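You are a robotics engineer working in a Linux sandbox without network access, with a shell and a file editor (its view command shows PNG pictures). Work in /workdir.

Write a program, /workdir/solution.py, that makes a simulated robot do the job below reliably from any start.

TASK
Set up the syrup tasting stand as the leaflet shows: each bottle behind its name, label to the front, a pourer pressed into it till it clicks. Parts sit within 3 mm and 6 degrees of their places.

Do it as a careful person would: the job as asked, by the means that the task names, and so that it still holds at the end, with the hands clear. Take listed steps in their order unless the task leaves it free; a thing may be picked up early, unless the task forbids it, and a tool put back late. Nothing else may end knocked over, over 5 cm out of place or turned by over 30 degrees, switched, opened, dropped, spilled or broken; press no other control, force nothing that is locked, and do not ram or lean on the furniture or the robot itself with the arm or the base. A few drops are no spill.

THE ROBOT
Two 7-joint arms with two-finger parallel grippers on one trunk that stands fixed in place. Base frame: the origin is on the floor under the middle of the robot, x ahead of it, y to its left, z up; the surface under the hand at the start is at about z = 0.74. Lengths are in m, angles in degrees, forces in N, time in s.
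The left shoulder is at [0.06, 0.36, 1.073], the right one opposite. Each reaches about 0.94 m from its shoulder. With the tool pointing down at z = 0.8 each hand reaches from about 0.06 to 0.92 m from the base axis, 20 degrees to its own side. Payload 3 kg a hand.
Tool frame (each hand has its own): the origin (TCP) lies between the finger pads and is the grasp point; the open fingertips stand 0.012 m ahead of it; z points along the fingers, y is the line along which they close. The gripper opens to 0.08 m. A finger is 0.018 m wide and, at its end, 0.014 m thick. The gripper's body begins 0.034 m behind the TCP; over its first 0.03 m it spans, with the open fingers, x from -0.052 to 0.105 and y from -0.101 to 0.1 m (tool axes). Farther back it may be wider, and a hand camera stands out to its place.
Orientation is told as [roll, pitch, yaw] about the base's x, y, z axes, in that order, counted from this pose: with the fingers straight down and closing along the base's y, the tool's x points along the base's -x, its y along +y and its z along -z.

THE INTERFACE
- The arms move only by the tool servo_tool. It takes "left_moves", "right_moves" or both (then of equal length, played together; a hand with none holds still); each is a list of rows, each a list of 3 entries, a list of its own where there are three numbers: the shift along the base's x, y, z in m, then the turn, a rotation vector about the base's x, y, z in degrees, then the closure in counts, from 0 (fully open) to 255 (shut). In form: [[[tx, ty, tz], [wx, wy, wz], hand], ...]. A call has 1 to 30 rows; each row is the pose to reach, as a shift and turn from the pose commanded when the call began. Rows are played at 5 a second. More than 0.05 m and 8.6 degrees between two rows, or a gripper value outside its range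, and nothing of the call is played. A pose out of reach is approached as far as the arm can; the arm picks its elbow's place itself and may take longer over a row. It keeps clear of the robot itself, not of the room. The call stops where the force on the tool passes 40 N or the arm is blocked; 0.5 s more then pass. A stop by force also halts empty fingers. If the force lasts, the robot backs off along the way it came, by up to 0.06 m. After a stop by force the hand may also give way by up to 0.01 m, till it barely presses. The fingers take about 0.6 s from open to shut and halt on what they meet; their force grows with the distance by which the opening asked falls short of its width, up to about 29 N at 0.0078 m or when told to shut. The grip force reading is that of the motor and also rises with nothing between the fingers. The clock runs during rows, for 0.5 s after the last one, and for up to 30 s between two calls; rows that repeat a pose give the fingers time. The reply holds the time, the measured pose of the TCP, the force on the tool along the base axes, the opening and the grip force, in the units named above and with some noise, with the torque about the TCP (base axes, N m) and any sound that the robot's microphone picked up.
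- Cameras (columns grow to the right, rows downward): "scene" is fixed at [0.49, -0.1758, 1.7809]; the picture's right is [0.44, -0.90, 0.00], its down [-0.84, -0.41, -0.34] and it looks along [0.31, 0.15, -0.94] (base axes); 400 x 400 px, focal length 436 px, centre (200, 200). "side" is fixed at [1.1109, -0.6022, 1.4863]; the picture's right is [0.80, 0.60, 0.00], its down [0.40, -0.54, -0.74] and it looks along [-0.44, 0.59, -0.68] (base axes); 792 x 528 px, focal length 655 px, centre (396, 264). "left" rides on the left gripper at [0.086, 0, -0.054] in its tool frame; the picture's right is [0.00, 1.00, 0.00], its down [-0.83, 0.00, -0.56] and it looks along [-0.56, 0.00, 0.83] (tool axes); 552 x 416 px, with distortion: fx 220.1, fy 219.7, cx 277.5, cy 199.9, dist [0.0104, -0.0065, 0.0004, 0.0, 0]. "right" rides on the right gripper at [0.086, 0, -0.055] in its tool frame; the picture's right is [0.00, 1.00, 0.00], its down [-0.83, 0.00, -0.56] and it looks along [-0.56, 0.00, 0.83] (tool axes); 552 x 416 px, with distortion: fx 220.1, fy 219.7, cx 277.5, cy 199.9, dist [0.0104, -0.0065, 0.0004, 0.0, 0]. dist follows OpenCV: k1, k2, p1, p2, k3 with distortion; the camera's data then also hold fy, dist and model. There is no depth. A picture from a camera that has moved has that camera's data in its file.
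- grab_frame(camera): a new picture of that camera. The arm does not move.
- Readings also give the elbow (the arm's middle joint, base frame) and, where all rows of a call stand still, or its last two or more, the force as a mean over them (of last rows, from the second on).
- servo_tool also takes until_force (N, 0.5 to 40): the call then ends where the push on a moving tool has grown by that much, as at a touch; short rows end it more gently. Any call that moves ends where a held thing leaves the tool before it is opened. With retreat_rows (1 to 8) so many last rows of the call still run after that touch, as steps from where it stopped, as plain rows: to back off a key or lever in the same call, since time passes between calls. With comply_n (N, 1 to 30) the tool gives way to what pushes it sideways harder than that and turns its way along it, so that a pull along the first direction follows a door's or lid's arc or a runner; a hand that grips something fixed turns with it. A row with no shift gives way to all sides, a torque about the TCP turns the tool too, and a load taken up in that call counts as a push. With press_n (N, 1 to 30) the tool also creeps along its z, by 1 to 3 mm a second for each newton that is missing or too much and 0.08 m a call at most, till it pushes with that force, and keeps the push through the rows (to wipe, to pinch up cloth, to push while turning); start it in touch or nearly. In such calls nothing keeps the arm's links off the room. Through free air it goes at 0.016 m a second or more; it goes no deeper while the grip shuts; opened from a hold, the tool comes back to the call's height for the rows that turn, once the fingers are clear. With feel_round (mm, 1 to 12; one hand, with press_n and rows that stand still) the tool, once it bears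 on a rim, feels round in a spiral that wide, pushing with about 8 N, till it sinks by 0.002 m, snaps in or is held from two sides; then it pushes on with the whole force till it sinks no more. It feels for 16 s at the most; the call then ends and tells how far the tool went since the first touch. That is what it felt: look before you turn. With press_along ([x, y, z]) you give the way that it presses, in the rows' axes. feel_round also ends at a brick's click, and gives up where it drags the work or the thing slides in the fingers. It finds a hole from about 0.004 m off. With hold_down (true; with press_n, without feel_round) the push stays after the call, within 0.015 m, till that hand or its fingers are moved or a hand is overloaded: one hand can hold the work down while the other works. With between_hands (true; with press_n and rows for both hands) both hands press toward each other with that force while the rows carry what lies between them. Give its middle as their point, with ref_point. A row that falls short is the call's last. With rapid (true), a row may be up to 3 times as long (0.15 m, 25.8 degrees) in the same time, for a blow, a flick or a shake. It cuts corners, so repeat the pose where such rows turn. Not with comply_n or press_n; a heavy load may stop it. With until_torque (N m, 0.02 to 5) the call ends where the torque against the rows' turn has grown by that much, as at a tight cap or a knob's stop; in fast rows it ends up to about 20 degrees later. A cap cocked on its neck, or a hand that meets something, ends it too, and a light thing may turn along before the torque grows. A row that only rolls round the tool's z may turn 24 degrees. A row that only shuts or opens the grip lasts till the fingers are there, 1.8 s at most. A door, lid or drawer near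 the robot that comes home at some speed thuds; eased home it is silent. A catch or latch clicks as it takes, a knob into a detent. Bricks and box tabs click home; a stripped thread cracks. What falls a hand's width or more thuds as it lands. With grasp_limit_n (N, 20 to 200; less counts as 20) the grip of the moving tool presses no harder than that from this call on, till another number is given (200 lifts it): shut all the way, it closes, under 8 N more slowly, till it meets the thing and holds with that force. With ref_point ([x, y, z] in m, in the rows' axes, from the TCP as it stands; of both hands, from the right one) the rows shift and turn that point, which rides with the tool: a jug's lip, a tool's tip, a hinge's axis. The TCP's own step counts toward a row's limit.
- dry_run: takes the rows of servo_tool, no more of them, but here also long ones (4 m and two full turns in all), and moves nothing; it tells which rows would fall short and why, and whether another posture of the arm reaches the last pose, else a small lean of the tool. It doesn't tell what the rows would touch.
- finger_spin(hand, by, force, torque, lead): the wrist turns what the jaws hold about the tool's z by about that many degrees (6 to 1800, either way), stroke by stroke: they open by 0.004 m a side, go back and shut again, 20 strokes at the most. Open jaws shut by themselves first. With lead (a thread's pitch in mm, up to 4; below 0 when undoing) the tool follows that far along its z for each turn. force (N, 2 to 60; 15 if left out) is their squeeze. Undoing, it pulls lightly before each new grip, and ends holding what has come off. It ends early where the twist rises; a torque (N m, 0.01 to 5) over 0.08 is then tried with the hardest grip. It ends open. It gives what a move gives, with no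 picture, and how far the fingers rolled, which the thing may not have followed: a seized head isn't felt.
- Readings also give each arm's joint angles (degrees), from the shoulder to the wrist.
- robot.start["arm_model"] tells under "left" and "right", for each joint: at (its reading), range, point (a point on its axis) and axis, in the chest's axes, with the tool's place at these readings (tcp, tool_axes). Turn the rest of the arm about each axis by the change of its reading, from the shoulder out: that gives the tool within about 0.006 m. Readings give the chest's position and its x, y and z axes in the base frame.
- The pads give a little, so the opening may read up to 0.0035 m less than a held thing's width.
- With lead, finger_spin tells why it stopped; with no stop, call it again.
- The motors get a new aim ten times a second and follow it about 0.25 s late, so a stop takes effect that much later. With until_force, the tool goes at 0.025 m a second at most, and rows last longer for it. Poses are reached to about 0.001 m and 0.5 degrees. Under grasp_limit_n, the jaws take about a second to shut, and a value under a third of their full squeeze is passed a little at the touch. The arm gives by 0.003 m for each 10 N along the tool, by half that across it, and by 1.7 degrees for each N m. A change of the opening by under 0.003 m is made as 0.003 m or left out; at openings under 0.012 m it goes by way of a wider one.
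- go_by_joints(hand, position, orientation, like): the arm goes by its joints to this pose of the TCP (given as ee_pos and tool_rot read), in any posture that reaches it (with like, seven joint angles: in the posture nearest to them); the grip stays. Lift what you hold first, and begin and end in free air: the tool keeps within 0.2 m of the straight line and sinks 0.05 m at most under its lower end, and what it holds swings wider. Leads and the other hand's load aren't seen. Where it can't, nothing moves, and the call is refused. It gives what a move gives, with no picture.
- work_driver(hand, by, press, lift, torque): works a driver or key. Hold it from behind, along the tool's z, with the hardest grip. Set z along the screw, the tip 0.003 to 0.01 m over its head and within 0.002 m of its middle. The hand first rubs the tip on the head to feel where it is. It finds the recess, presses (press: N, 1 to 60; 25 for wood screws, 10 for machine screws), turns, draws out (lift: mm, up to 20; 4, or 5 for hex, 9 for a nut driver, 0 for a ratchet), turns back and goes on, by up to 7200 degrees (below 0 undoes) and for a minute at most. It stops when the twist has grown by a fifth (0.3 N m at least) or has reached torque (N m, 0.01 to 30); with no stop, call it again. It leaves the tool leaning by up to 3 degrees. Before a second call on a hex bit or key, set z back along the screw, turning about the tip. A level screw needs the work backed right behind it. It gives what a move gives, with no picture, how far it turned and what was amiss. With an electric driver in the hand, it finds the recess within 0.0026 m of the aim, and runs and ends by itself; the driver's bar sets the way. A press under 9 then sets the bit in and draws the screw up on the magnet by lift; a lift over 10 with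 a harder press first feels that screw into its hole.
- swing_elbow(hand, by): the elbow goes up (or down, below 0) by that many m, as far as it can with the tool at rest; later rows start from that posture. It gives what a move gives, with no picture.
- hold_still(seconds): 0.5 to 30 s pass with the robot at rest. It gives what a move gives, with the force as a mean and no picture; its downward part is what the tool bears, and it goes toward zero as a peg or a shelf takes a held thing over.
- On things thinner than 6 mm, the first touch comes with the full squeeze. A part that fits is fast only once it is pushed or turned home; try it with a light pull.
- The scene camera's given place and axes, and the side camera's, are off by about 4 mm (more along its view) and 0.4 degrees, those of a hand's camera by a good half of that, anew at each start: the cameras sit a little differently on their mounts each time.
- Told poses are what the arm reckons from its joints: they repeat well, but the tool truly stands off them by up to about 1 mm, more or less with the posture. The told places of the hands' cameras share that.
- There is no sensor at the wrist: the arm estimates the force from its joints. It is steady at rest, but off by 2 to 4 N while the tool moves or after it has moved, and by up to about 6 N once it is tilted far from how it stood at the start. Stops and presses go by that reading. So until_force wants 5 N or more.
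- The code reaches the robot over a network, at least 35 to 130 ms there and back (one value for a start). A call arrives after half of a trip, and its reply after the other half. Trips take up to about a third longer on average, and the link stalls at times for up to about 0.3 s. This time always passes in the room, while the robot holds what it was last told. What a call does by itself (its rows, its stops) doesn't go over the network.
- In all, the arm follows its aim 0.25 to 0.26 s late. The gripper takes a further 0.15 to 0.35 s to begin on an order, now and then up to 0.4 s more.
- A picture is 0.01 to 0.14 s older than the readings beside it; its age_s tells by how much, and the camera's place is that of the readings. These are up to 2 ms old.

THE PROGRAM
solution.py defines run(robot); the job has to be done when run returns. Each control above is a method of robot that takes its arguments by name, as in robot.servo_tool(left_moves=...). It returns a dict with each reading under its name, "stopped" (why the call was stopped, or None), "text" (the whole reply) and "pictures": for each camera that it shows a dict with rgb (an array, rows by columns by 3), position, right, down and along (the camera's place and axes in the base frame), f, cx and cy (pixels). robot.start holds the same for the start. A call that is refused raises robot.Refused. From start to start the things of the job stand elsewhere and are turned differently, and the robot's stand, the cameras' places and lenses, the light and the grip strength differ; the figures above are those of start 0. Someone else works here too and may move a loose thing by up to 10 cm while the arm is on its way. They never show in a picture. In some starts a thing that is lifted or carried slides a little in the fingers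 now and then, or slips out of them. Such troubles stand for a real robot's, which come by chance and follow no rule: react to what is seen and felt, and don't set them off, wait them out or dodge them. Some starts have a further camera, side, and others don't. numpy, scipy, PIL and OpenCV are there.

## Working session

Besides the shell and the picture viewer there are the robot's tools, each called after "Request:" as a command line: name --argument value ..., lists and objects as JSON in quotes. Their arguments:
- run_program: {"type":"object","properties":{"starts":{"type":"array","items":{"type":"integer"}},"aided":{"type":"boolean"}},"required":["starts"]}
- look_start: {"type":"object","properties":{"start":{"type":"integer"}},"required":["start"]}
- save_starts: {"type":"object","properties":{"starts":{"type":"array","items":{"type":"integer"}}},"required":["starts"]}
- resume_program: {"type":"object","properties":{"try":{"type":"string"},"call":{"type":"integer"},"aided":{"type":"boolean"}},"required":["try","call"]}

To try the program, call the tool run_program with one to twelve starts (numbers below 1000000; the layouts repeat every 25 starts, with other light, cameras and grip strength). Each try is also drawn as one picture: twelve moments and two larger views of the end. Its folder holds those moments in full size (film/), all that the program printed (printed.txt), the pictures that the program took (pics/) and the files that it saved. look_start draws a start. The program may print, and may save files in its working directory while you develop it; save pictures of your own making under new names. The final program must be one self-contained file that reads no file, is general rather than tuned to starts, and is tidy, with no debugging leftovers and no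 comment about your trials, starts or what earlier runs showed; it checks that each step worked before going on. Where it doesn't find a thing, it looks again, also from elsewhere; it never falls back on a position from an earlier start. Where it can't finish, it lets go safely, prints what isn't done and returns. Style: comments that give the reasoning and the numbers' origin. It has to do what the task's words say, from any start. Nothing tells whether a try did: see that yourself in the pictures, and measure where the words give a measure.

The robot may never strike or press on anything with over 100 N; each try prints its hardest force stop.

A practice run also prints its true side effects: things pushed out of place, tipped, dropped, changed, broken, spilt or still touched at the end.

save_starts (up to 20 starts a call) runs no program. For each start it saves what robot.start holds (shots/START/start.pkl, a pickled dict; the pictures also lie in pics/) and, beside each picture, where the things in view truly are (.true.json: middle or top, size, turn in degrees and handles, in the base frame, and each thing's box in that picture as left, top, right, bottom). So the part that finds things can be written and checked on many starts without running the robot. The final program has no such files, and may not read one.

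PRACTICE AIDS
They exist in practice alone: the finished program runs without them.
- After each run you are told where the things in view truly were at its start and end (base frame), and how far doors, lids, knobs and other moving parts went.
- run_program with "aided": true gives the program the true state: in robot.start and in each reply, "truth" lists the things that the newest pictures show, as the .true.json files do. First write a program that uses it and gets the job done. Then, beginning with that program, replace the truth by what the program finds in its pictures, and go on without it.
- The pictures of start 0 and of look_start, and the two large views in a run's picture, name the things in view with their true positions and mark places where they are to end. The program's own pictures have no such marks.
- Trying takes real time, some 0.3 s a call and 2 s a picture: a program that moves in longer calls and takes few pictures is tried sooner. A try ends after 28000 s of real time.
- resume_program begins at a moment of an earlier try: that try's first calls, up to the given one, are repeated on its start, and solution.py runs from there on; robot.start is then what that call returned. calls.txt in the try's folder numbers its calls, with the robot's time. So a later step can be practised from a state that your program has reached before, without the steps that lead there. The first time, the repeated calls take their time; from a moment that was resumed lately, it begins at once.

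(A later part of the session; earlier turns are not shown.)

Request:
run_program --starts '[0,1,2,3,4,6,8,9,11,12,13,16]' --aided true

```text
start 0: the program ran to its end; ended at 45 s after 28 calls; force stops 0; side effects: none; picture: runs/009_start0/film.png
truly, at the start (base frame, m): tasting stand base middle [0.83, -0.134, 0.753], turned 10.0 degrees; lemon taster bottle middle [0.673, 0.089, 0.789], turned -100.0 degrees; rose taster bottle middle [0.787, 0.375, 0.789], turned -123.0 degrees; mint taster bottle middle [0.745, 0.287, 0.789], turned -113.0 degrees; grape taster bottle middle [0.616, 0.159, 0.789], turned -56.0 degrees; caramel taster bottle middle [0.746, 0.162, 0.789], turned -106.0 degrees; sign post middle [0.84, -0.294, 0.833], turned -101.0 degrees; sign post middle [0.826, -0.363, 0.833], turned -101.0 degrees; drip grid middle [0.581, -0.063, 0.748], turned 75.0 degrees; tasting sign middle [0.816, 0.165, 0.775], turned -84.0 degrees; syrup pourer middle [0.653, -0.28, 0.779], turned -127.0 degrees; syrup pourer middle [0.626, -0.316, 0.779], turned -127.0 degrees; syrup pourer middle [0.6, -0.352, 0.779], turned -127.0 degrees; syrup pourer middle [0.68, -0.328, 0.779], turned -127.0 degrees; syrup pourer middle [0.653, -0.364, 0.779], turned -127.0 degrees; pourer block middle [0.647, -0.331, 0.75], turned -127.0 degrees
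truly, at the end (base frame, m): tasting stand base middle [0.83, -0.134, 0.753], turned 10.0 degrees; lemon taster bottle middle [0.673, 0.089, 0.789], turned -100.0 degrees; rose taster bottle middle [0.787, 0.375, 0.789], turned -123.0 degrees; mint taster bottle middle [0.745, 0.287, 0.789], turned -113.0 degrees; grape taster bottle middle [0.616, 0.159, 0.789], turned -56.0 degrees; caramel taster bottle middle [0.746, 0.162, 0.789], turned -106.0 degrees; sign post middle [0.84, -0.294, 0.833], turned -101.0 degrees; sign post middle [0.826, -0.363, 0.833], turned -101.0 degrees; drip grid middle [0.581, -0.063, 0.748], turned 75.0 degrees; tasting sign middle [0.816, 0.165, 0.775], turned -84.0 degrees; syrup pourer middle [0.653, -0.28, 0.779], turned -127.0 degrees; syrup pourer middle [0.626, -0.316, 0.779], turned -127.0 degrees; syrup pourer middle [0.6, -0.352, 0.779], turned -127.0 degrees; syrup pourer middle [0.68, -0.328, 0.779], turned -127.0 degrees; syrup pourer middle [0.653, -0.364, 0.779], turned -127.0 degrees; pourer block middle [0.647, -0.331, 0.75], turned -127.0 degrees
left 0 [9.2, 5.6, -3.1, 119.4, 0.4, 55.0, 5.8]
left 1 [-6.9, 14.9, -4.7, 109.8, 1.7, 55.3, -87.6]
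left 2 [33.0, 27.6, -5.1, 90.6, 3.0, 61.9, 102.2]
left 3 [21.9, 27.9, 8.3, 90.4, -4.4, 62.2, 16.2]
left 4 [10.6, 29.2, 22.1, 90.4, -11.8, 62.7, -69.5]
right 0 [1.5, 5.5, 4.7, 119.5, -0.6, 55.1, 6.5]
right 1 [-13.6, 14.9, 2.4, 109.7, -0.6, 55.4, -85.7]
right 2 [28.2, 27.7, 0.8, 90.4, -0.4, 62.1, 104.0]
right 3 [17.4, 28.2, 13.9, 90.4, -7.6, 62.2, 18.0]
right 4 [6.5, 30.4, 27.5, 90.0, -15.1, 63.3, -67.5]

start 1: the program ran to its end; ended at 43 s after 28 calls; force stops 0; side effects: none; picture: runs/009_start1/film.png
truly, at the start (base frame, m): tasting stand base middle [0.745, 0.001, 0.753], turned -92.0 degrees; lemon taster bottle middle [0.615, 0.221, 0.789], turned -103.0 degrees; rose taster bottle middle [0.708, 0.422, 0.789], turned -107.0 degrees; mint taster bottle middle [0.68, 0.236, 0.789], turned -76.0 degrees; grape taster bottle middle [0.584, 0.308, 0.789], turned -65.0 degrees; caramel taster bottle middle [0.764, 0.286, 0.789], turned 140.0 degrees; sign post middle [0.881, -0.276, 0.833], turned -109.0 degrees; sign post middle [0.858, -0.342, 0.833], turned -109.0 degrees; drip grid middle [0.606, 0.013, 0.748], turned 78.0 degrees; tasting sign middle [0.847, 0.303, 0.775], turned -91.0 degrees; syrup pourer middle [0.652, -0.247, 0.779], turned -89.0 degrees; syrup pourer middle [0.653, -0.292, 0.779], turned -89.0 degrees; syrup pourer middle [0.653, -0.337, 0.779], turned -89.0 degrees; syrup pourer middle [0.703, -0.27, 0.779], turned -89.0 degrees; syrup pourer middle [0.703, -0.315, 0.779], turned -89.0 degrees; pourer block middle [0.678, -0.292, 0.75], turned -89.0 degrees
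truly, at the end (base frame, m): tasting stand base middle [0.745, 0.001, 0.753], turned -92.0 degrees; lemon taster bottle middle [0.615, 0.221, 0.789], turned -103.0 degrees; rose taster bottle middle [0.708, 0.422, 0.789], turned -107.0 degrees; mint taster bottle middle [0.68, 0.236, 0.789], turned -76.0 degrees; grape taster bottle middle [0.584, 0.308, 0.789], turned -65.0 degrees; caramel taster bottle middle [0.764, 0.286, 0.789], turned 140.0 degrees; sign post middle [0.881, -0.276, 0.833], turned -109.0 degrees; sign post middle [0.858, -0.342, 0.833], turned -109.0 degrees; drip grid middle [0.606, 0.013, 0.748], turned 78.0 degrees; tasting sign middle [0.847, 0.303, 0.775], turned -91.0 degrees; syrup pourer middle [0.652, -0.247, 0.779], turned -89.0 degrees; syrup pourer middle [0.653, -0.292, 0.779], turned -89.0 degrees; syrup pourer middle [0.653, -0.337, 0.779], turned -89.0 degrees; syrup pourer middle [0.703, -0.27, 0.779], turned -89.0 degrees; syrup pourer middle [0.703, -0.315, 0.779], turned -89.0 degrees; pourer block middle [0.678, -0.292, 0.75], turned -89.0 degrees
left 0 [-18.2, 6.3, 25.0, 119.2, -3.4, 55.1, 8.5]
left 1 [-35.6, 16.7, 26.0, 109.4, -8.7, 56.0, -80.7]
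left 2 [12.6, 28.8, 19.6, 90.7, -10.7, 62.1, 109.9]
left 3 [1.2, 31.8, 34.1, 90.2, -19.4, 63.8, 25.1]
left 4 [-9.4, 37.3, 48.8, 89.7, -29.8, 66.6, -59.4]
right 0 [9.8, 5.6, -3.8, 119.4, 0.5, 54.9, 5.9]
right 1 [-6.4, 14.9, -5.3, 109.7, 1.6, 55.4, -87.5]
right 2 [35.4, 27.9, -8.0, 90.2, 4.2, 62.3, 101.5]
right 3 [24.2, 27.5, 5.7, 90.7, -3.1, 61.9, 15.7]
right 4 [12.8, 28.8, 19.5, 90.5, -10.4, 62.4, -70.1]

start 2: the program ran to its end; ended at 45 s after 28 calls; force stops 0; side effects: none; picture: runs/009_start2/film.png
truly, at the start (base frame, m): tasting stand base middle [0.801, -0.211, 0.753], turned 4.0 degrees; lemon taster bottle middle [0.626, 0.122, 0.789], turned -82.0 degrees; rose taster bottle middle [0.793, 0.338, 0.789], turned -106.0 degrees; mint taster bottle middle [0.708, 0.235, 0.789], turned 142.0 degrees; grape taster bottle middle [0.598, 0.197, 0.789], turned -102.0 degrees; caramel taster bottle middle [0.702, 0.061, 0.789], turned -77.0 degrees; sign post middle [0.843, -0.345, 0.833], turned -76.0 degrees; sign post middle [0.86, -0.413, 0.833], turned -76.0 degrees; drip grid middle [0.599, -0.128, 0.748], turned 89.0 degrees; tasting sign middle [0.823, 0.136, 0.775], turned -81.0 degrees; syrup pourer middle [0.627, -0.361, 0.779], turned -112.0 degrees; syrup pourer middle [0.61, -0.403, 0.779], turned -112.0 degrees; syrup pourer middle [0.594, -0.445, 0.779], turned -112.0 degrees; syrup pourer middle [0.665, -0.401, 0.779], turned -112.0 degrees; syrup pourer middle [0.648, -0.443, 0.779], turned -112.0 degrees; pourer block middle [0.634, -0.412, 0.75], turned -112.0 degrees
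truly, at the end (base frame, m): tasting stand base middle [0.801, -0.211, 0.753], turned 4.0 degrees; lemon taster bottle middle [0.626, 0.122, 0.789], turned -82.0 degrees; rose taster bottle middle [0.793, 0.338, 0.789], turned -106.0 degrees; mint taster bottle middle [0.708, 0.235, 0.789], turned 142.0 degrees; grape taster bottle middle [0.598, 0.197, 0.789], turned -102.0 degrees; caramel taster bottle middle [0.702, 0.061, 0.789], turned -77.0 degrees; sign post middle [0.843, -0.345, 0.833], turned -76.0 degrees; sign post middle [0.86, -0.413, 0.833], turned -76.0 degrees; drip grid middle [0.599, -0.128, 0.748], turned 89.0 degrees; tasting sign middle [0.823, 0.136, 0.775], turned -81.0 degrees; syrup pourer middle [0.627, -0.361, 0.779], turned -112.0 degrees; syrup pourer middle [0.61, -0.403, 0.779], turned -112.0 degrees; syrup pourer middle [0.594, -0.445, 0.779], turned -112.0 degrees; syrup pourer middle [0.665, -0.401, 0.779], turned -112.0 degrees; syrup pourer middle [0.648, -0.443, 0.779], turned -112.0 degrees; pourer block middle [0.634, -0.412, 0.75], turned -112.0 degrees
left 0 [17.0, 5.6, -11.0, 119.4, 1.3, 55.1, 5.3]
left 1 [-0.2, 15.2, -11.8, 109.6, 3.8, 55.7, -88.7]
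left 2 [40.7, 28.4, -14.4, 90.3, 7.6, 62.5, 99.3]
left 3 [28.9, 27.5, -0.1, 90.7, 0.2, 61.8, 13.5]
left 4 [19.0, 28.0, 12.0, 90.5, -6.5, 62.2, -72.4]
right 0 [5.0, 5.8, 1.2, 119.2, -0.2, 55.2, 6.2]
right 1 [-10.5, 15.0, -0.8, 109.7, 0.1, 55.3, -86.4]
right 2 [30.4, 27.5, -1.9, 90.7, 1.0, 61.8, 103.5]
right 3 [19.4, 27.9, 11.4, 90.6, -6.1, 62.1, 17.3]
right 4 [8.4, 30.0, 25.0, 90.0, -13.5, 63.3, -68.3]

start 3: the program ran to its end; ended at 45 s after 28 calls; force stops 0; side effects: none; picture: runs/009_start3/film.png
truly, at the start (base frame, m): tasting stand base middle [0.816, -0.087, 0.753], turned -175.0 degrees; lemon taster bottle middle [0.761, 0.102, 0.789], turned -100.0 degrees; rose taster bottle middle [0.716, 0.436, 0.789], turned -113.0 degrees; mint taster bottle middle [0.679, 0.202, 0.789], turned -96.0 degrees; grape taster bottle middle [0.671, 0.3, 0.789], turned -74.0 degrees; caramel taster bottle middle [0.773, 0.219, 0.789], turned -88.0 degrees; sign post middle [0.833, -0.265, 0.833], turned -99.0 degrees; sign post middle [0.822, -0.335, 0.833], turned -99.0 degrees; drip grid middle [0.59, 0.069, 0.748], turned -90.0 degrees; tasting sign middle [0.868, 0.308, 0.775], turned -83.0 degrees; syrup pourer middle [0.655, -0.228, 0.779], turned -95.0 degrees; syrup pourer middle [0.651, -0.273, 0.779], turned -95.0 degrees; syrup pourer middle [0.648, -0.317, 0.779], turned -95.0 degrees; syrup pourer middle [0.703, -0.255, 0.779], turned -95.0 degrees; syrup pourer middle [0.699, -0.3, 0.779], turned -95.0 degrees; pourer block middle [0.677, -0.275, 0.75], turned -95.0 degrees
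truly, at the end (base frame, m): tasting stand base middle [0.816, -0.087, 0.753], turned -175.0 degrees; lemon taster bottle middle [0.761, 0.102, 0.789], turned -100.0 degrees; rose taster bottle middle [0.716, 0.436, 0.789], turned -113.0 degrees; mint taster bottle middle [0.679, 0.202, 0.789], turned -96.0 degrees; grape taster bottle middle [0.671, 0.3, 0.789], turned -74.0 degrees; caramel taster bottle middle [0.773, 0.219, 0.789], turned -88.0 degrees; sign post middle [0.833, -0.265, 0.833], turned -99.0 degrees; sign post middle [0.822, -0.335, 0.833], turned -99.0 degrees; drip grid middle [0.59, 0.069, 0.748], turned -90.0 degrees; tasting sign middle [0.868, 0.308, 0.775], turned -83.0 degrees; syrup pourer middle [0.655, -0.228, 0.779], turned -95.0 degrees; syrup pourer middle [0.651, -0.273, 0.779], turned -95.0 degrees; syrup pourer middle [0.648, -0.317, 0.779], turned -95.0 degrees; syrup pourer middle [0.703, -0.255, 0.779], turned -95.0 degrees; syrup pourer middle [0.699, -0.3, 0.779], turned -95.0 degrees; pourer block middle [0.677, -0.275, 0.75], turned -95.0 degrees
left 0 [7.4, 5.7, -1.4, 119.2, 0.2, 55.1, 5.8]
left 1 [-8.3, 14.9, -3.2, 109.8, 0.9, 55.3, -86.9]
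left 2 [31.8, 27.4, -3.7, 90.8, 2.2, 61.7, 102.6]
left 3 [20.9, 27.7, 9.6, 90.8, -5.2, 61.8, 16.6]
left 4 [9.8, 29.3, 23.2, 90.6, -12.6, 62.5, -68.8]
right 0 [5.1, 5.7, 1.1, 119.2, -0.2, 55.2, 6.3]
right 1 [-10.5, 14.9, -0.9, 109.6, 0.4, 55.4, -86.6]
right 2 [30.4, 27.7, -1.9, 90.4, 1.0, 62.1, 103.3]
right 3 [19.5, 28.0, 11.4, 90.4, -6.2, 62.1, 17.2]
right 4 [8.4, 29.8, 25.0, 90.4, -13.8, 62.8, -68.2]

start 4: the program ran to its end; ended at 46 s after 28 calls; force stops 0; side effects: none; picture: runs/009_start4/film.png
truly, at the start (base frame, m): tasting stand base middle [0.721, 0.019, 0.753], turned -80.0 degrees; lemon taster bottle middle [0.675, 0.303, 0.789], turned 24.0 degrees; rose taster bottle middle [0.772, 0.47, 0.789], turned -72.0 degrees; mint taster bottle middle [0.756, 0.363, 0.789], turned -98.0 degrees; grape taster bottle middle [0.587, 0.373, 0.789], turned -61.0 degrees; caramel taster bottle middle [0.763, 0.239, 0.789], turned -78.0 degrees; sign post middle [0.826, -0.206, 0.833], turned -83.0 degrees; sign post middle [0.834, -0.276, 0.833], turned -83.0 degrees; drip grid middle [0.574, 0.046, 0.748], turned 86.0 degrees; tasting sign middle [0.922, 0.317, 0.775], turned -70.0 degrees; syrup pourer middle [0.588, -0.244, 0.779], turned -58.0 degrees; syrup pourer middle [0.612, -0.282, 0.779], turned -58.0 degrees; syrup pourer middle [0.635, -0.321, 0.779], turned -58.0 degrees; syrup pourer middle [0.643, -0.237, 0.779], turned -58.0 degrees; syrup pourer middle [0.666, -0.276, 0.779], turned -58.0 degrees; pourer block middle [0.633, -0.269, 0.75], turned -58.0 degrees
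truly, at the end (base frame, m): tasting stand base middle [0.721, 0.019, 0.753], turned -80.0 degrees; lemon taster bottle middle [0.675, 0.303, 0.789], turned 24.0 degrees; rose taster bottle middle [0.772, 0.47, 0.789], turned -72.0 degrees; mint taster bottle middle [0.756, 0.363, 0.789], turned -98.0 degrees; grape taster bottle middle [0.587, 0.373, 0.789], turned -61.0 degrees; caramel taster bottle middle [0.763, 0.239, 0.789], turned -78.0 degrees; sign post middle [0.826, -0.206, 0.833], turned -83.0 degrees; sign post middle [0.834, -0.276, 0.833], turned -83.0 degrees; drip grid middle [0.574, 0.046, 0.748], turned 86.0 degrees; tasting sign middle [0.922, 0.317, 0.775], turned -70.0 degrees; syrup pourer middle [0.588, -0.244, 0.779], turned -58.0 degrees; syrup pourer middle [0.612, -0.282, 0.779], turned -58.0 degrees; syrup pourer middle [0.635, -0.321, 0.779], turned -58.0 degrees; syrup pourer middle [0.643, -0.237, 0.779], turned -58.0 degrees; syrup pourer middle [0.666, -0.276, 0.779], turned -58.0 degrees; pourer block middle [0.633, -0.269, 0.75], turned -58.0 degrees
left 0 [3.1, 5.7, 3.0, 119.2, -0.4, 55.2, 6.2]
left 1 [-12.1, 14.9, 0.9, 109.7, -0.4, 55.3, -85.9]
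left 2 [29.3, 27.5, -0.4, 90.6, 0.0, 61.9, 104.1]
left 3 [18.2, 27.9, 12.8, 90.8, -6.8, 61.8, 17.8]
left 4 [7.3, 30.1, 26.3, 90.2, -14.4, 63.1, -67.9]
right 0 [3.1, 5.6, 3.1, 119.4, -0.4, 54.9, 6.4]
right 1 [-12.2, 15.0, 1.0, 109.6, -0.3, 55.6, -86.1]
right 2 [29.3, 27.6, -0.5, 90.4, -0.1, 62.1, 103.8]
right 3 [18.2, 28.2, 12.8, 90.2, -6.6, 62.6, 17.6]
right 4 [7.4, 30.0, 26.3, 90.3, -14.6, 63.1, -68.0]

start 6: the program ran to its end; ended at 43 s after 28 calls; force stops 0; side effects: none; picture: runs/009_start6/film.png
truly, at the start (base frame, m): tasting stand base middle [0.811, 0.025, 0.753], turned 13.0 degrees; lemon taster bottle middle [0.653, 0.327, 0.789], turned 84.0 degrees; rose taster bottle middle [0.729, 0.501, 0.789], turned -106.0 degrees; mint taster bottle middle [0.79, 0.407, 0.789], turned -89.0 degrees; grape taster bottle middle [0.585, 0.426, 0.789], turned -89.0 degrees; caramel taster bottle middle [0.742, 0.266, 0.789], turned -131.0 degrees; sign post middle [0.781, -0.13, 0.833], turned -87.0 degrees; sign post middle [0.785, -0.2, 0.833], turned -87.0 degrees; drip grid middle [0.583, 0.091, 0.748], turned -86.0 degrees; tasting sign middle [0.831, 0.309, 0.775], turned -90.0 degrees; syrup pourer middle [0.584, -0.165, 0.779], turned -71.0 degrees; syrup pourer middle [0.599, -0.208, 0.779], turned -71.0 degrees; syrup pourer middle [0.614, -0.25, 0.779], turned -71.0 degrees; syrup pourer middle [0.639, -0.17, 0.779], turned -71.0 degrees; syrup pourer middle [0.654, -0.213, 0.779], turned -71.0 degrees; pourer block middle [0.623, -0.199, 0.75], turned -71.0 degrees
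truly, at the end (base frame, m): tasting stand base middle [0.811, 0.025, 0.753], turned 13.0 degrees; lemon taster bottle middle [0.653, 0.327, 0.789], turned 84.0 degrees; rose taster bottle middle [0.729, 0.501, 0.789], turned -106.0 degrees; mint taster bottle middle [0.79, 0.407, 0.789], turned -89.0 degrees; grape taster bottle middle [0.585, 0.426, 0.789], turned -89.0 degrees; caramel taster bottle middle [0.742, 0.266, 0.789], turned -131.0 degrees; sign post middle [0.781, -0.13, 0.833], turned -87.0 degrees; sign post middle [0.785, -0.2, 0.833], turned -87.0 degrees; drip grid middle [0.583, 0.091, 0.748], turned -86.0 degrees; tasting sign middle [0.831, 0.309, 0.775], turned -90.0 degrees; syrup pourer middle [0.584, -0.165, 0.779], turned -71.0 degrees; syrup pourer middle [0.599, -0.208, 0.779], turned -71.0 degrees; syrup pourer middle [0.614, -0.25, 0.779], turned -71.0 degrees; syrup pourer middle [0.639, -0.17, 0.779], turned -71.0 degrees; syrup pourer middle [0.654, -0.213, 0.779], turned -71.0 degrees
left 0 [2.5, 5.6, 3.7, 119.3, -0.5, 55.2, 6.5]
left 1 [-12.8, 14.9, 1.6, 109.7, -0.3, 55.5, -86.2]
left 2 [28.8, 27.5, 0.1, 90.6, 0.0, 61.8, 103.8]
left 3 [17.9, 28.2, 13.2, 90.4, -7.1, 62.3, 17.9]
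left 4 [7.1, 30.1, 26.7, 90.3, -15.0, 63.1, -67.5]
right 0 [6.4, 5.7, -0.2, 119.2, 0.0, 55.2, 6.2]
right 1 [-9.3, 14.9, -2.1, 109.7, 0.7, 55.4, -86.6]
right 2 [31.4, 27.6, -3.0, 90.5, 1.3, 61.9, 103.3]
right 3 [20.1, 27.8, 10.5, 90.7, -5.5, 61.8, 16.9]
right 4 [9.1, 29.7, 24.1, 90.2, -13.0, 62.8, -68.7]

start 8: the program ran to its end; ended at 44 s after 28 calls; force stops 0; side effects: none; picture: runs/009_start8/film.png
truly, at the start (base frame, m): tasting stand base middle [0.908, -0.183, 0.753], turned 24.0 degrees; lemon taster bottle middle [0.742, 0.02, 0.789], turned -159.0 degrees; rose taster bottle middle [0.653, 0.314, 0.789], turned -119.0 degrees; mint taster bottle middle [0.736, 0.247, 0.789], turned -139.0 degrees; grape taster bottle middle [0.662, 0.226, 0.789], turned -57.0 degrees; caramel taster bottle middle [0.737, 0.096, 0.789], turned 75.0 degrees; sign post middle [0.779, -0.364, 0.833], turned -110.0 degrees; sign post middle [0.755, -0.429, 0.833], turned -110.0 degrees; drip grid middle [0.633, -0.069, 0.748], turned 72.0 degrees; tasting sign middle [0.83, 0.182, 0.775], turned -103.0 degrees; syrup pourer middle [0.62, -0.327, 0.779], turned -93.0 degrees; syrup pourer middle [0.618, -0.372, 0.779], turned -93.0 degrees; syrup pourer middle [0.616, -0.417, 0.779], turned -93.0 degrees; syrup pourer middle [0.669, -0.353, 0.779], turned -93.0 degrees; syrup pourer middle [0.667, -0.398, 0.779], turned -93.0 degrees; sign rest middle [0.83, 0.182, 0.75], turned -103.0 degrees
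truly, at the end (base frame, m): tasting stand base middle [0.908, -0.183, 0.753], turned 24.0 degrees; lemon taster bottle middle [0.742, 0.02, 0.789], turned -159.0 degrees; rose taster bottle middle [0.653, 0.314, 0.789], turned -119.0 degrees; mint taster bottle middle [0.736, 0.247, 0.789], turned -139.0 degrees; grape taster bottle middle [0.662, 0.226, 0.789], turned -57.0 degrees; caramel taster bottle middle [0.737, 0.096, 0.789], turned 75.0 degrees; sign post middle [0.779, -0.364, 0.833], turned -110.0 degrees; sign post middle [0.755, -0.429, 0.833], turned -110.0 degrees; drip grid middle [0.633, -0.069, 0.748], turned 72.0 degrees; tasting sign middle [0.83, 0.182, 0.775], turned -103.0 degrees; syrup pourer middle [0.62, -0.327, 0.779], turned -93.0 degrees; syrup pourer middle [0.618, -0.372, 0.779], turned -93.0 degrees; syrup pourer middle [0.616, -0.417, 0.779], turned -93.0 degrees; syrup pourer middle [0.669, -0.353, 0.779], turned -93.0 degrees; syrup pourer middle [0.667, -0.398, 0.779], turned -93.0 degrees; pourer block middle [0.643, -0.373, 0.75], turned -93.0 degrees
left 0 [8.7, 5.6, -2.6, 119.3, 0.3, 55.0, 5.9]
left 1 [-7.3, 15.0, -4.3, 109.6, 1.4, 55.6, -87.3]
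left 2 [32.9, 27.7, -4.8, 90.4, 2.3, 62.2, 102.6]
left 3 [21.5, 27.7, 8.8, 90.7, -4.4, 61.7, 16.5]
left 4 [10.4, 29.3, 22.5, 90.4, -12.2, 62.7, -69.2]
right 0 [-28.8, 7.0, 35.9, 119.2, -5.0, 55.3, 9.7]
right 1 [-45.1, 18.5, 36.6, 109.2, -12.9, 56.7, -77.7]
right 2 [8.2, 29.9, 25.2, 90.2, -13.5, 63.0, 111.7]
right 3 [-3.7, 34.1, 40.9, 89.6, -23.9, 65.4, 27.4]
right 4 [-12.7, 40.5, 54.4, 88.6, -34.5, 69.2, -57.1]

start 9: the program ran to its end; ended at 47 s after 28 calls; force stops 0; side effects: none; picture: runs/009_start9/film.png
truly, at the start (base frame, m): tasting stand base middle [0.717, 0.023, 0.753], turned -86.0 degrees; lemon taster bottle middle [0.589, 0.2, 0.789], turned -72.0 degrees; rose taster bottle middle [0.657, 0.366, 0.789], turned 165.0 degrees; mint taster bottle middle [0.758, 0.333, 0.789], turned -25.0 degrees; grape taster bottle middle [0.583, 0.304, 0.789], turned 105.0 degrees; caramel taster bottle middle [0.676, 0.245, 0.789], turned -122.0 degrees; sign post middle [0.793, -0.236, 0.833], turned -106.0 degrees; sign post middle [0.773, -0.303, 0.833], turned -106.0 degrees; drip grid middle [0.574, 0.04, 0.748], turned -102.0 degrees; tasting sign middle [0.844, 0.194, 0.775], turned -92.0 degrees; syrup pourer middle [0.623, -0.255, 0.779], turned -87.0 degrees; syrup pourer middle [0.626, -0.3, 0.779], turned -87.0 degrees; syrup pourer middle [0.628, -0.345, 0.779], turned -87.0 degrees; syrup pourer middle [0.674, -0.275, 0.779], turned -87.0 degrees; syrup pourer middle [0.677, -0.32, 0.779], turned -87.0 degrees; pourer block middle [0.651, -0.298, 0.75], turned -87.0 degrees
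truly, at the end (base frame, m): tasting stand base middle [0.717, 0.023, 0.753], turned -86.0 degrees; lemon taster bottle middle [0.589, 0.2, 0.789], turned -72.0 degrees; rose taster bottle middle [0.657, 0.366, 0.789], turned 165.0 degrees; mint taster bottle middle [0.758, 0.333, 0.789], turned -25.0 degrees; grape taster bottle middle [0.583, 0.304, 0.789], turned 105.0 degrees; caramel taster bottle middle [0.676, 0.245, 0.789], turned -122.0 degrees; sign post middle [0.793, -0.236, 0.833], turned -106.0 degrees; sign post middle [0.773, -0.303, 0.833], turned -106.0 degrees; drip grid middle [0.574, 0.04, 0.748], turned -102.0 degrees; tasting sign middle [0.844, 0.194, 0.775], turned -92.0 degrees; syrup pourer middle [0.623, -0.255, 0.779], turned -87.0 degrees; syrup pourer middle [0.626, -0.3, 0.779], turned -87.0 degrees; syrup pourer middle [0.628, -0.345, 0.779], turned -87.0 degrees; syrup pourer middle [0.674, -0.275, 0.779], turned -87.0 degrees; syrup pourer middle [0.677, -0.32, 0.779], turned -87.0 degrees; pourer block middle [0.651, -0.298, 0.75], turned -87.0 degrees
left 0 [3.6, 5.7, 2.6, 119.3, -0.2, 55.1, 6.3]
left 1 [-11.8, 15.0, 0.5, 109.5, -0.2, 55.6, -86.2]
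left 2 [29.5, 27.5, -0.8, 90.6, 0.6, 62.0, 103.6]
left 3 [18.6, 28.0, 12.4, 90.5, -6.5, 62.2, 17.6]
left 4 [7.6, 30.0, 26.0, 90.0, -14.1, 63.4, -68.2]
right 0 [3.8, 5.6, 2.3, 119.4, -0.3, 55.1, 6.3]
right 1 [-11.4, 14.9, 0.2, 109.6, -0.2, 55.5, -86.1]
right 2 [29.7, 27.8, -1.0, 90.2, 0.6, 62.2, 103.7]
right 3 [18.8, 28.0, 12.2, 90.5, -6.7, 62.1, 17.7]
right 4 [7.7, 30.0, 25.8, 90.2, -14.1, 63.1, -68.2]

start 11: the program ran to its end; ended at 43 s after 28 calls; force stops 0; side effects: none; picture: runs/009_start11/film.png
truly, at the start (base frame, m): tasting stand base middle [0.807, -0.116, 0.753], turned 170.0 degrees; lemon taster bottle middle [0.762, 0.103, 0.789], turned -68.0 degrees; rose taster bottle middle [0.723, 0.387, 0.789], turned -74.0 degrees; mint taster bottle middle [0.73, 0.322, 0.789], turned 90.0 degrees; grape taster bottle middle [0.604, 0.149, 0.789], turned 167.0 degrees; caramel taster bottle middle [0.634, 0.231, 0.789], turned 174.0 degrees; sign post middle [0.751, -0.272, 0.833], turned -76.0 degrees; sign post middle [0.769, -0.34, 0.833], turned -76.0 degrees; drip grid middle [0.584, -0.014, 0.748], turned -87.0 degrees; tasting sign middle [0.859, 0.182, 0.775], turned -82.0 degrees; syrup pourer middle [0.622, -0.267, 0.779], turned -88.0 degrees; syrup pourer middle [0.624, -0.312, 0.779], turned -88.0 degrees; syrup pourer middle [0.626, -0.357, 0.779], turned -88.0 degrees; syrup pourer middle [0.673, -0.288, 0.779], turned -88.0 degrees; syrup pourer middle [0.675, -0.333, 0.779], turned -88.0 degrees; pourer block middle [0.649, -0.311, 0.75], turned -88.0 degrees
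truly, at the end (base frame, m): tasting stand base middle [0.807, -0.116, 0.753], turned 170.0 degrees; lemon taster bottle middle [0.762, 0.103, 0.789], turned -68.0 degrees; rose taster bottle middle [0.723, 0.387, 0.789], turned -74.0 degrees; mint taster bottle middle [0.73, 0.322, 0.789], turned 90.0 degrees; grape taster bottle middle [0.604, 0.149, 0.789], turned 167.0 degrees; caramel taster bottle middle [0.634, 0.231, 0.789], turned 174.0 degrees; sign post middle [0.751, -0.272, 0.833], turned -76.0 degrees; sign post middle [0.769, -0.34, 0.833], turned -76.0 degrees; drip grid middle [0.584, -0.014, 0.748], turned -87.0 degrees; tasting sign middle [0.859, 0.182, 0.775], turned -82.0 degrees; syrup pourer middle [0.622, -0.267, 0.779], turned -88.0 degrees; syrup pourer middle [0.624, -0.312, 0.779], turned -88.0 degrees; syrup pourer middle [0.626, -0.357, 0.779], turned -88.0 degrees; syrup pourer middle [0.673, -0.288, 0.779], turned -88.0 degrees; syrup pourer middle [0.675, -0.333, 0.779], turned -88.0 degrees; pourer block middle [0.649, -0.311, 0.75], turned -88.0 degrees
left 0 [7.5, 5.7, -1.4, 119.3, 0.2, 55.1, 6.0]
left 1 [-8.3, 15.0, -3.2, 109.7, 0.8, 55.4, -87.1]
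left 2 [32.0, 27.6, -3.9, 90.6, 2.1, 62.1, 102.9]
left 3 [20.9, 27.8, 9.5, 90.6, -5.2, 62.1, 16.7]
left 4 [9.9, 29.3, 23.1, 90.6, -12.8, 62.5, -68.7]
right 0 [6.6, 5.7, -0.4, 119.3, 0.0, 55.1, 6.3]
right 1 [-9.3, 14.9, -2.3, 109.8, 0.9, 55.2, -86.9]
right 2 [31.4, 27.6, -3.0, 90.6, 1.6, 61.8, 103.0]
right 3 [20.3, 27.9, 10.4, 90.4, -5.6, 62.1, 16.8]
right 4 [9.2, 29.7, 24.0, 90.1, -13.1, 63.1, -68.8]

start 12: the program ran to its end; ended at 43 s after 28 calls; force stops 0; side effects: none; picture: runs/009_start12/film.png
truly, at the start (base frame, m): tasting stand base middle [0.702, -0.035, 0.753], turned -87.0 degrees; lemon taster bottle middle [0.676, 0.17, 0.789], turned -77.0 degrees; rose taster bottle middle [0.688, 0.415, 0.789], turned -78.0 degrees; mint taster bottle middle [0.765, 0.302, 0.789], turned -60.0 degrees; grape taster bottle middle [0.58, 0.199, 0.789], turned -10.0 degrees; caramel taster bottle middle [0.783, 0.189, 0.789], turned -127.0 degrees; sign post middle [0.77, -0.277, 0.833], turned -72.0 degrees; sign post middle [0.792, -0.343, 0.833], turned -72.0 degrees; drip grid middle [0.87, -0.085, 0.748], turned 65.0 degrees; tasting sign middle [0.869, 0.281, 0.775], turned -98.0 degrees; syrup pourer middle [0.612, -0.253, 0.779], turned -104.0 degrees; syrup pourer middle [0.601, -0.297, 0.779], turned -104.0 degrees; syrup pourer middle [0.59, -0.34, 0.779], turned -104.0 degrees; syrup pourer middle [0.655, -0.288, 0.779], turned -104.0 degrees; syrup pourer middle [0.644, -0.331, 0.779], turned -104.0 degrees; pourer block middle [0.626, -0.303, 0.75], turned -104.0 degrees
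truly, at the end (base frame, m): tasting stand base middle [0.702, -0.035, 0.753], turned -87.0 degrees; lemon taster bottle middle [0.676, 0.17, 0.789], turned -77.0 degrees; rose taster bottle middle [0.688, 0.415, 0.789], turned -78.0 degrees; mint taster bottle middle [0.765, 0.302, 0.789], turned -60.0 degrees; grape taster bottle middle [0.58, 0.199, 0.789], turned -10.0 degrees; caramel taster bottle middle [0.783, 0.189, 0.789], turned -127.0 degrees; sign post middle [0.77, -0.277, 0.833], turned -72.0 degrees; sign post middle [0.792, -0.343, 0.833], turned -72.0 degrees; drip grid middle [0.87, -0.085, 0.748], turned 65.0 degrees; tasting sign middle [0.869, 0.281, 0.775], turned -98.0 degrees; syrup pourer middle [0.612, -0.253, 0.779], turned -104.0 degrees; syrup pourer middle [0.601, -0.297, 0.779], turned -104.0 degrees; syrup pourer middle [0.59, -0.34, 0.779], turned -104.0 degrees; syrup pourer middle [0.655, -0.288, 0.779], turned -104.0 degrees; syrup pourer middle [0.644, -0.331, 0.779], turned -104.0 degrees; pourer block middle [0.626, -0.303, 0.75], turned -104.0 degrees
left 0 [5.2, 5.6, 0.9, 119.4, -0.1, 55.1, 6.2]
left 1 [-10.4, 14.8, -1.0, 109.9, 0.6, 55.2, -86.6]
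left 2 [30.5, 27.4, -2.0, 91.0, 1.1, 61.5, 103.4]
left 3 [19.4, 27.9, 11.3, 90.7, -5.8, 62.0, 17.2]
left 4 [8.5, 29.8, 24.8, 90.4, -13.6, 62.9, -68.2]
right 0 [5.8, 5.7, 0.4, 119.2, -0.1, 55.1, 6.3]
right 1 [-9.9, 14.9, -1.5, 109.8, 0.4, 55.1, -86.8]
right 2 [30.9, 27.7, -2.5, 90.4, 1.2, 62.0, 103.3]
right 3 [19.9, 28.0, 10.9, 90.5, -6.0, 61.9, 17.4]
right 4 [8.8, 29.7, 24.5, 90.4, -13.5, 62.7, -68.1]

start 13: the program ran to its end; ended at 46 s after 28 calls; force stops 0; side effects: none; picture: runs/009_start13/film.png
truly, at the start (base frame, m): tasting stand base middle [0.887, -0.073, 0.753], turned -20.0 degrees; lemon taster bottle middle [0.602, 0.139, 0.789], turned -102.0 degrees; rose taster bottle middle [0.737, 0.437, 0.789], turned -121.0 degrees; mint taster bottle middle [0.667, 0.223, 0.789], turned -73.0 degrees; grape taster bottle middle [0.693, 0.358, 0.789], turned -97.0 degrees; caramel taster bottle middle [0.775, 0.248, 0.789], turned -98.0 degrees; sign post middle [0.856, -0.27, 0.833], turned -129.0 degrees; sign post middle [0.812, -0.324, 0.833], turned -129.0 degrees; drip grid middle [0.636, -0.086, 0.748], turned -72.0 degrees; tasting sign middle [0.857, 0.272, 0.775], turned -81.0 degrees; syrup pourer middle [0.599, -0.27, 0.779], turned -103.0 degrees; syrup pourer middle [0.588, -0.314, 0.779], turned -103.0 degrees; syrup pourer middle [0.578, -0.358, 0.779], turned -103.0 degrees; syrup pourer middle [0.642, -0.304, 0.779], turned -103.0 degrees; syrup pourer middle [0.631, -0.348, 0.779], turned -103.0 degrees; pourer block middle [0.613, -0.32, 0.75], turned -103.0 degrees
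truly, at the end (base frame, m): tasting stand base middle [0.887, -0.073, 0.753], turned -20.0 degrees; lemon taster bottle middle [0.602, 0.139, 0.789], turned -102.0 degrees; rose taster bottle middle [0.737, 0.437, 0.789], turned -121.0 degrees; mint taster bottle middle [0.667, 0.223, 0.789], turned -73.0 degrees; grape taster bottle middle [0.693, 0.358, 0.789], turned -97.0 degrees; caramel taster bottle middle [0.775, 0.248, 0.789], turned -98.0 degrees; sign post middle [0.856, -0.27, 0.833], turned -129.0 degrees; sign post middle [0.812, -0.324, 0.833], turned -129.0 degrees; drip grid middle [0.636, -0.086, 0.748], turned -72.0 degrees; tasting sign middle [0.857, 0.272, 0.775], turned -81.0 degrees; syrup pourer middle [0.599, -0.27, 0.779], turned -103.0 degrees; syrup pourer middle [0.588, -0.314, 0.779], turned -103.0 degrees; syrup pourer middle [0.578, -0.358, 0.779], turned -103.0 degrees; syrup pourer middle [0.642, -0.304, 0.779], turned -103.0 degrees; syrup pourer middle [0.631, -0.348, 0.779], turned -103.0 degrees; pourer block middle [0.613, -0.32, 0.75], turned -103.0 degrees
left 0 [5.0, 5.7, 1.1, 119.2, -0.1, 55.1, 6.1]
left 1 [-10.5, 14.9, -0.9, 109.7, 0.4, 55.5, -86.5]
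left 2 [30.4, 27.3, -1.9, 91.0, 0.8, 61.5, 103.4]
left 3 [19.4, 28.0, 11.4, 90.5, -6.2, 62.1, 17.2]
left 4 [8.2, 29.8, 25.1, 90.2, -13.5, 63.1, -68.5]
right 0 [5.2, 5.6, 0.9, 119.4, -0.1, 55.1, 6.1]
right 1 [-10.2, 14.7, -1.1, 109.9, 0.4, 55.1, -86.4]
right 2 [30.6, 27.4, -2.1, 90.8, 1.0, 61.7, 103.3]
right 3 [19.5, 27.8, 11.2, 90.7, -5.8, 61.9, 17.2]
right 4 [8.6, 29.8, 24.8, 90.2, -13.5, 62.9, -68.3]

start 16: the program ran to its end; ended at 43 s after 28 calls; force stops 0; side effects: none; picture: runs/009_start16/film.png
truly, at the start (base frame, m): tasting stand base middle [0.838, -0.192, 0.753], turned 2.0 degrees; lemon taster bottle middle [0.601, 0.115, 0.789], turned -115.0 degrees; rose taster bottle middle [0.809, 0.306, 0.789], turned -97.0 degrees; mint taster bottle middle [0.71, 0.241, 0.789], turned 8.0 degrees; grape taster bottle middle [0.598, 0.211, 0.789], turned -154.0 degrees; caramel taster bottle middle [0.691, 0.047, 0.789], turned -97.0 degrees; sign post middle [0.787, -0.368, 0.833], turned -89.0 degrees; sign post middle [0.788, -0.438, 0.833], turned -89.0 degrees; drip grid middle [0.613, -0.084, 0.748], turned -96.0 degrees; tasting sign middle [0.793, 0.095, 0.775], turned -88.0 degrees; syrup pourer middle [0.617, -0.312, 0.779], turned -110.0 degrees; syrup pourer middle [0.602, -0.355, 0.779], turned -110.0 degrees; syrup pourer middle [0.587, -0.397, 0.779], turned -110.0 degrees; syrup pourer middle [0.656, -0.351, 0.779], turned -110.0 degrees; syrup pourer middle [0.641, -0.393, 0.779], turned -110.0 degrees; pourer block middle [0.626, -0.363, 0.75], turned -110.0 degrees
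truly, at the end (base frame, m): tasting stand base middle [0.838, -0.192, 0.753], turned 2.0 degrees; lemon taster bottle middle [0.601, 0.115, 0.789], turned -115.0 degrees; rose taster bottle middle [0.809, 0.306, 0.789], turned -97.0 degrees; mint taster bottle middle [0.71, 0.241, 0.789], turned 8.0 degrees; grape taster bottle middle [0.598, 0.211, 0.789], turned -154.0 degrees; caramel taster bottle middle [0.691, 0.047, 0.789], turned -97.0 degrees; sign post middle [0.787, -0.368, 0.833], turned -89.0 degrees; sign post middle [0.788, -0.438, 0.833], turned -89.0 degrees; drip grid middle [0.613, -0.084, 0.748], turned -96.0 degrees; tasting sign middle [0.793, 0.095, 0.775], turned -88.0 degrees; syrup pourer middle [0.617, -0.312, 0.779], turned -110.0 degrees; syrup pourer middle [0.602, -0.355, 0.779], turned -110.0 degrees; syrup pourer middle [0.587, -0.397, 0.779], turned -110.0 degrees; syrup pourer middle [0.656, -0.351, 0.779], turned -110.0 degrees; syrup pourer middle [0.641, -0.393, 0.779], turned -110.0 degrees; pourer block middle [0.626, -0.363, 0.75], turned -110.0 degrees
left 0 [8.7, 5.8, -2.5, 119.1, 0.3, 55.2, 6.0]
left 1 [-7.4, 15.0, -4.2, 109.7, 1.3, 55.5, -87.2]
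left 2 [32.8, 27.7, -4.8, 90.4, 2.3, 62.1, 102.5]
left 3 [21.6, 27.9, 8.7, 90.5, -4.6, 62.0, 16.5]
left 4 [10.5, 29.2, 22.4, 90.5, -12.3, 62.7, -69.0]
right 0 [2.4, 5.7, 3.8, 119.2, -0.5, 55.1, 6.5]
right 1 [-12.8, 15.1, 1.6, 109.4, -0.6, 55.8, -86.0]
right 2 [28.8, 27.3, 0.1, 90.9, -0.2, 61.5, 104.1]
right 3 [17.9, 28.2, 13.3, 90.5, -7.1, 62.2, 17.8]
right 4 [6.8, 30.1, 26.9, 90.5, -14.7, 62.8, -67.9]
```

```bash
cd /workdir; ls runs; cat runs/*start16/printed.txt
```

```text
002_start1
004_start0
005_start1
006_start0
007_start5
008_start5
009_start0
009_start1
009_start11
009_start12
009_start13
009_start16
009_start2
009_start3
009_start4
009_start6
009_start8
009_start9
left 0 [8.7, 5.8, -2.5, 119.1, 0.3, 55.2, 6.0]
left 1 [-7.4, 15.0, -4.2, 109.7, 1.3, 55.5, -87.2]
left 2 [32.8, 27.7, -4.8, 90.4, 2.3, 62.1, 102.5]
left 3 [21.6, 27.9, 8.7, 90.5, -4.6, 62.0, 16.5]
left 4 [10.5, 29.2, 22.4, 90.5, -12.3, 62.7, -69.0]
right 0 [2.4, 5.7, 3.8, 119.2, -0.5, 55.1, 6.5]
right 1 [-12.8, 15.1, 1.6, 109.4, -0.6, 55.8, -86.0]
right 2 [28.8, 27.3, 0.1, 90.9, -0.2, 61.5, 104.1]
right 3 [17.9, 28.2, 13.3, 90.5, -7.1, 62.2, 17.8]
right 4 [6.8, 30.1, 26.9, 90.5, -14.7, 62.8, -67.9]
```

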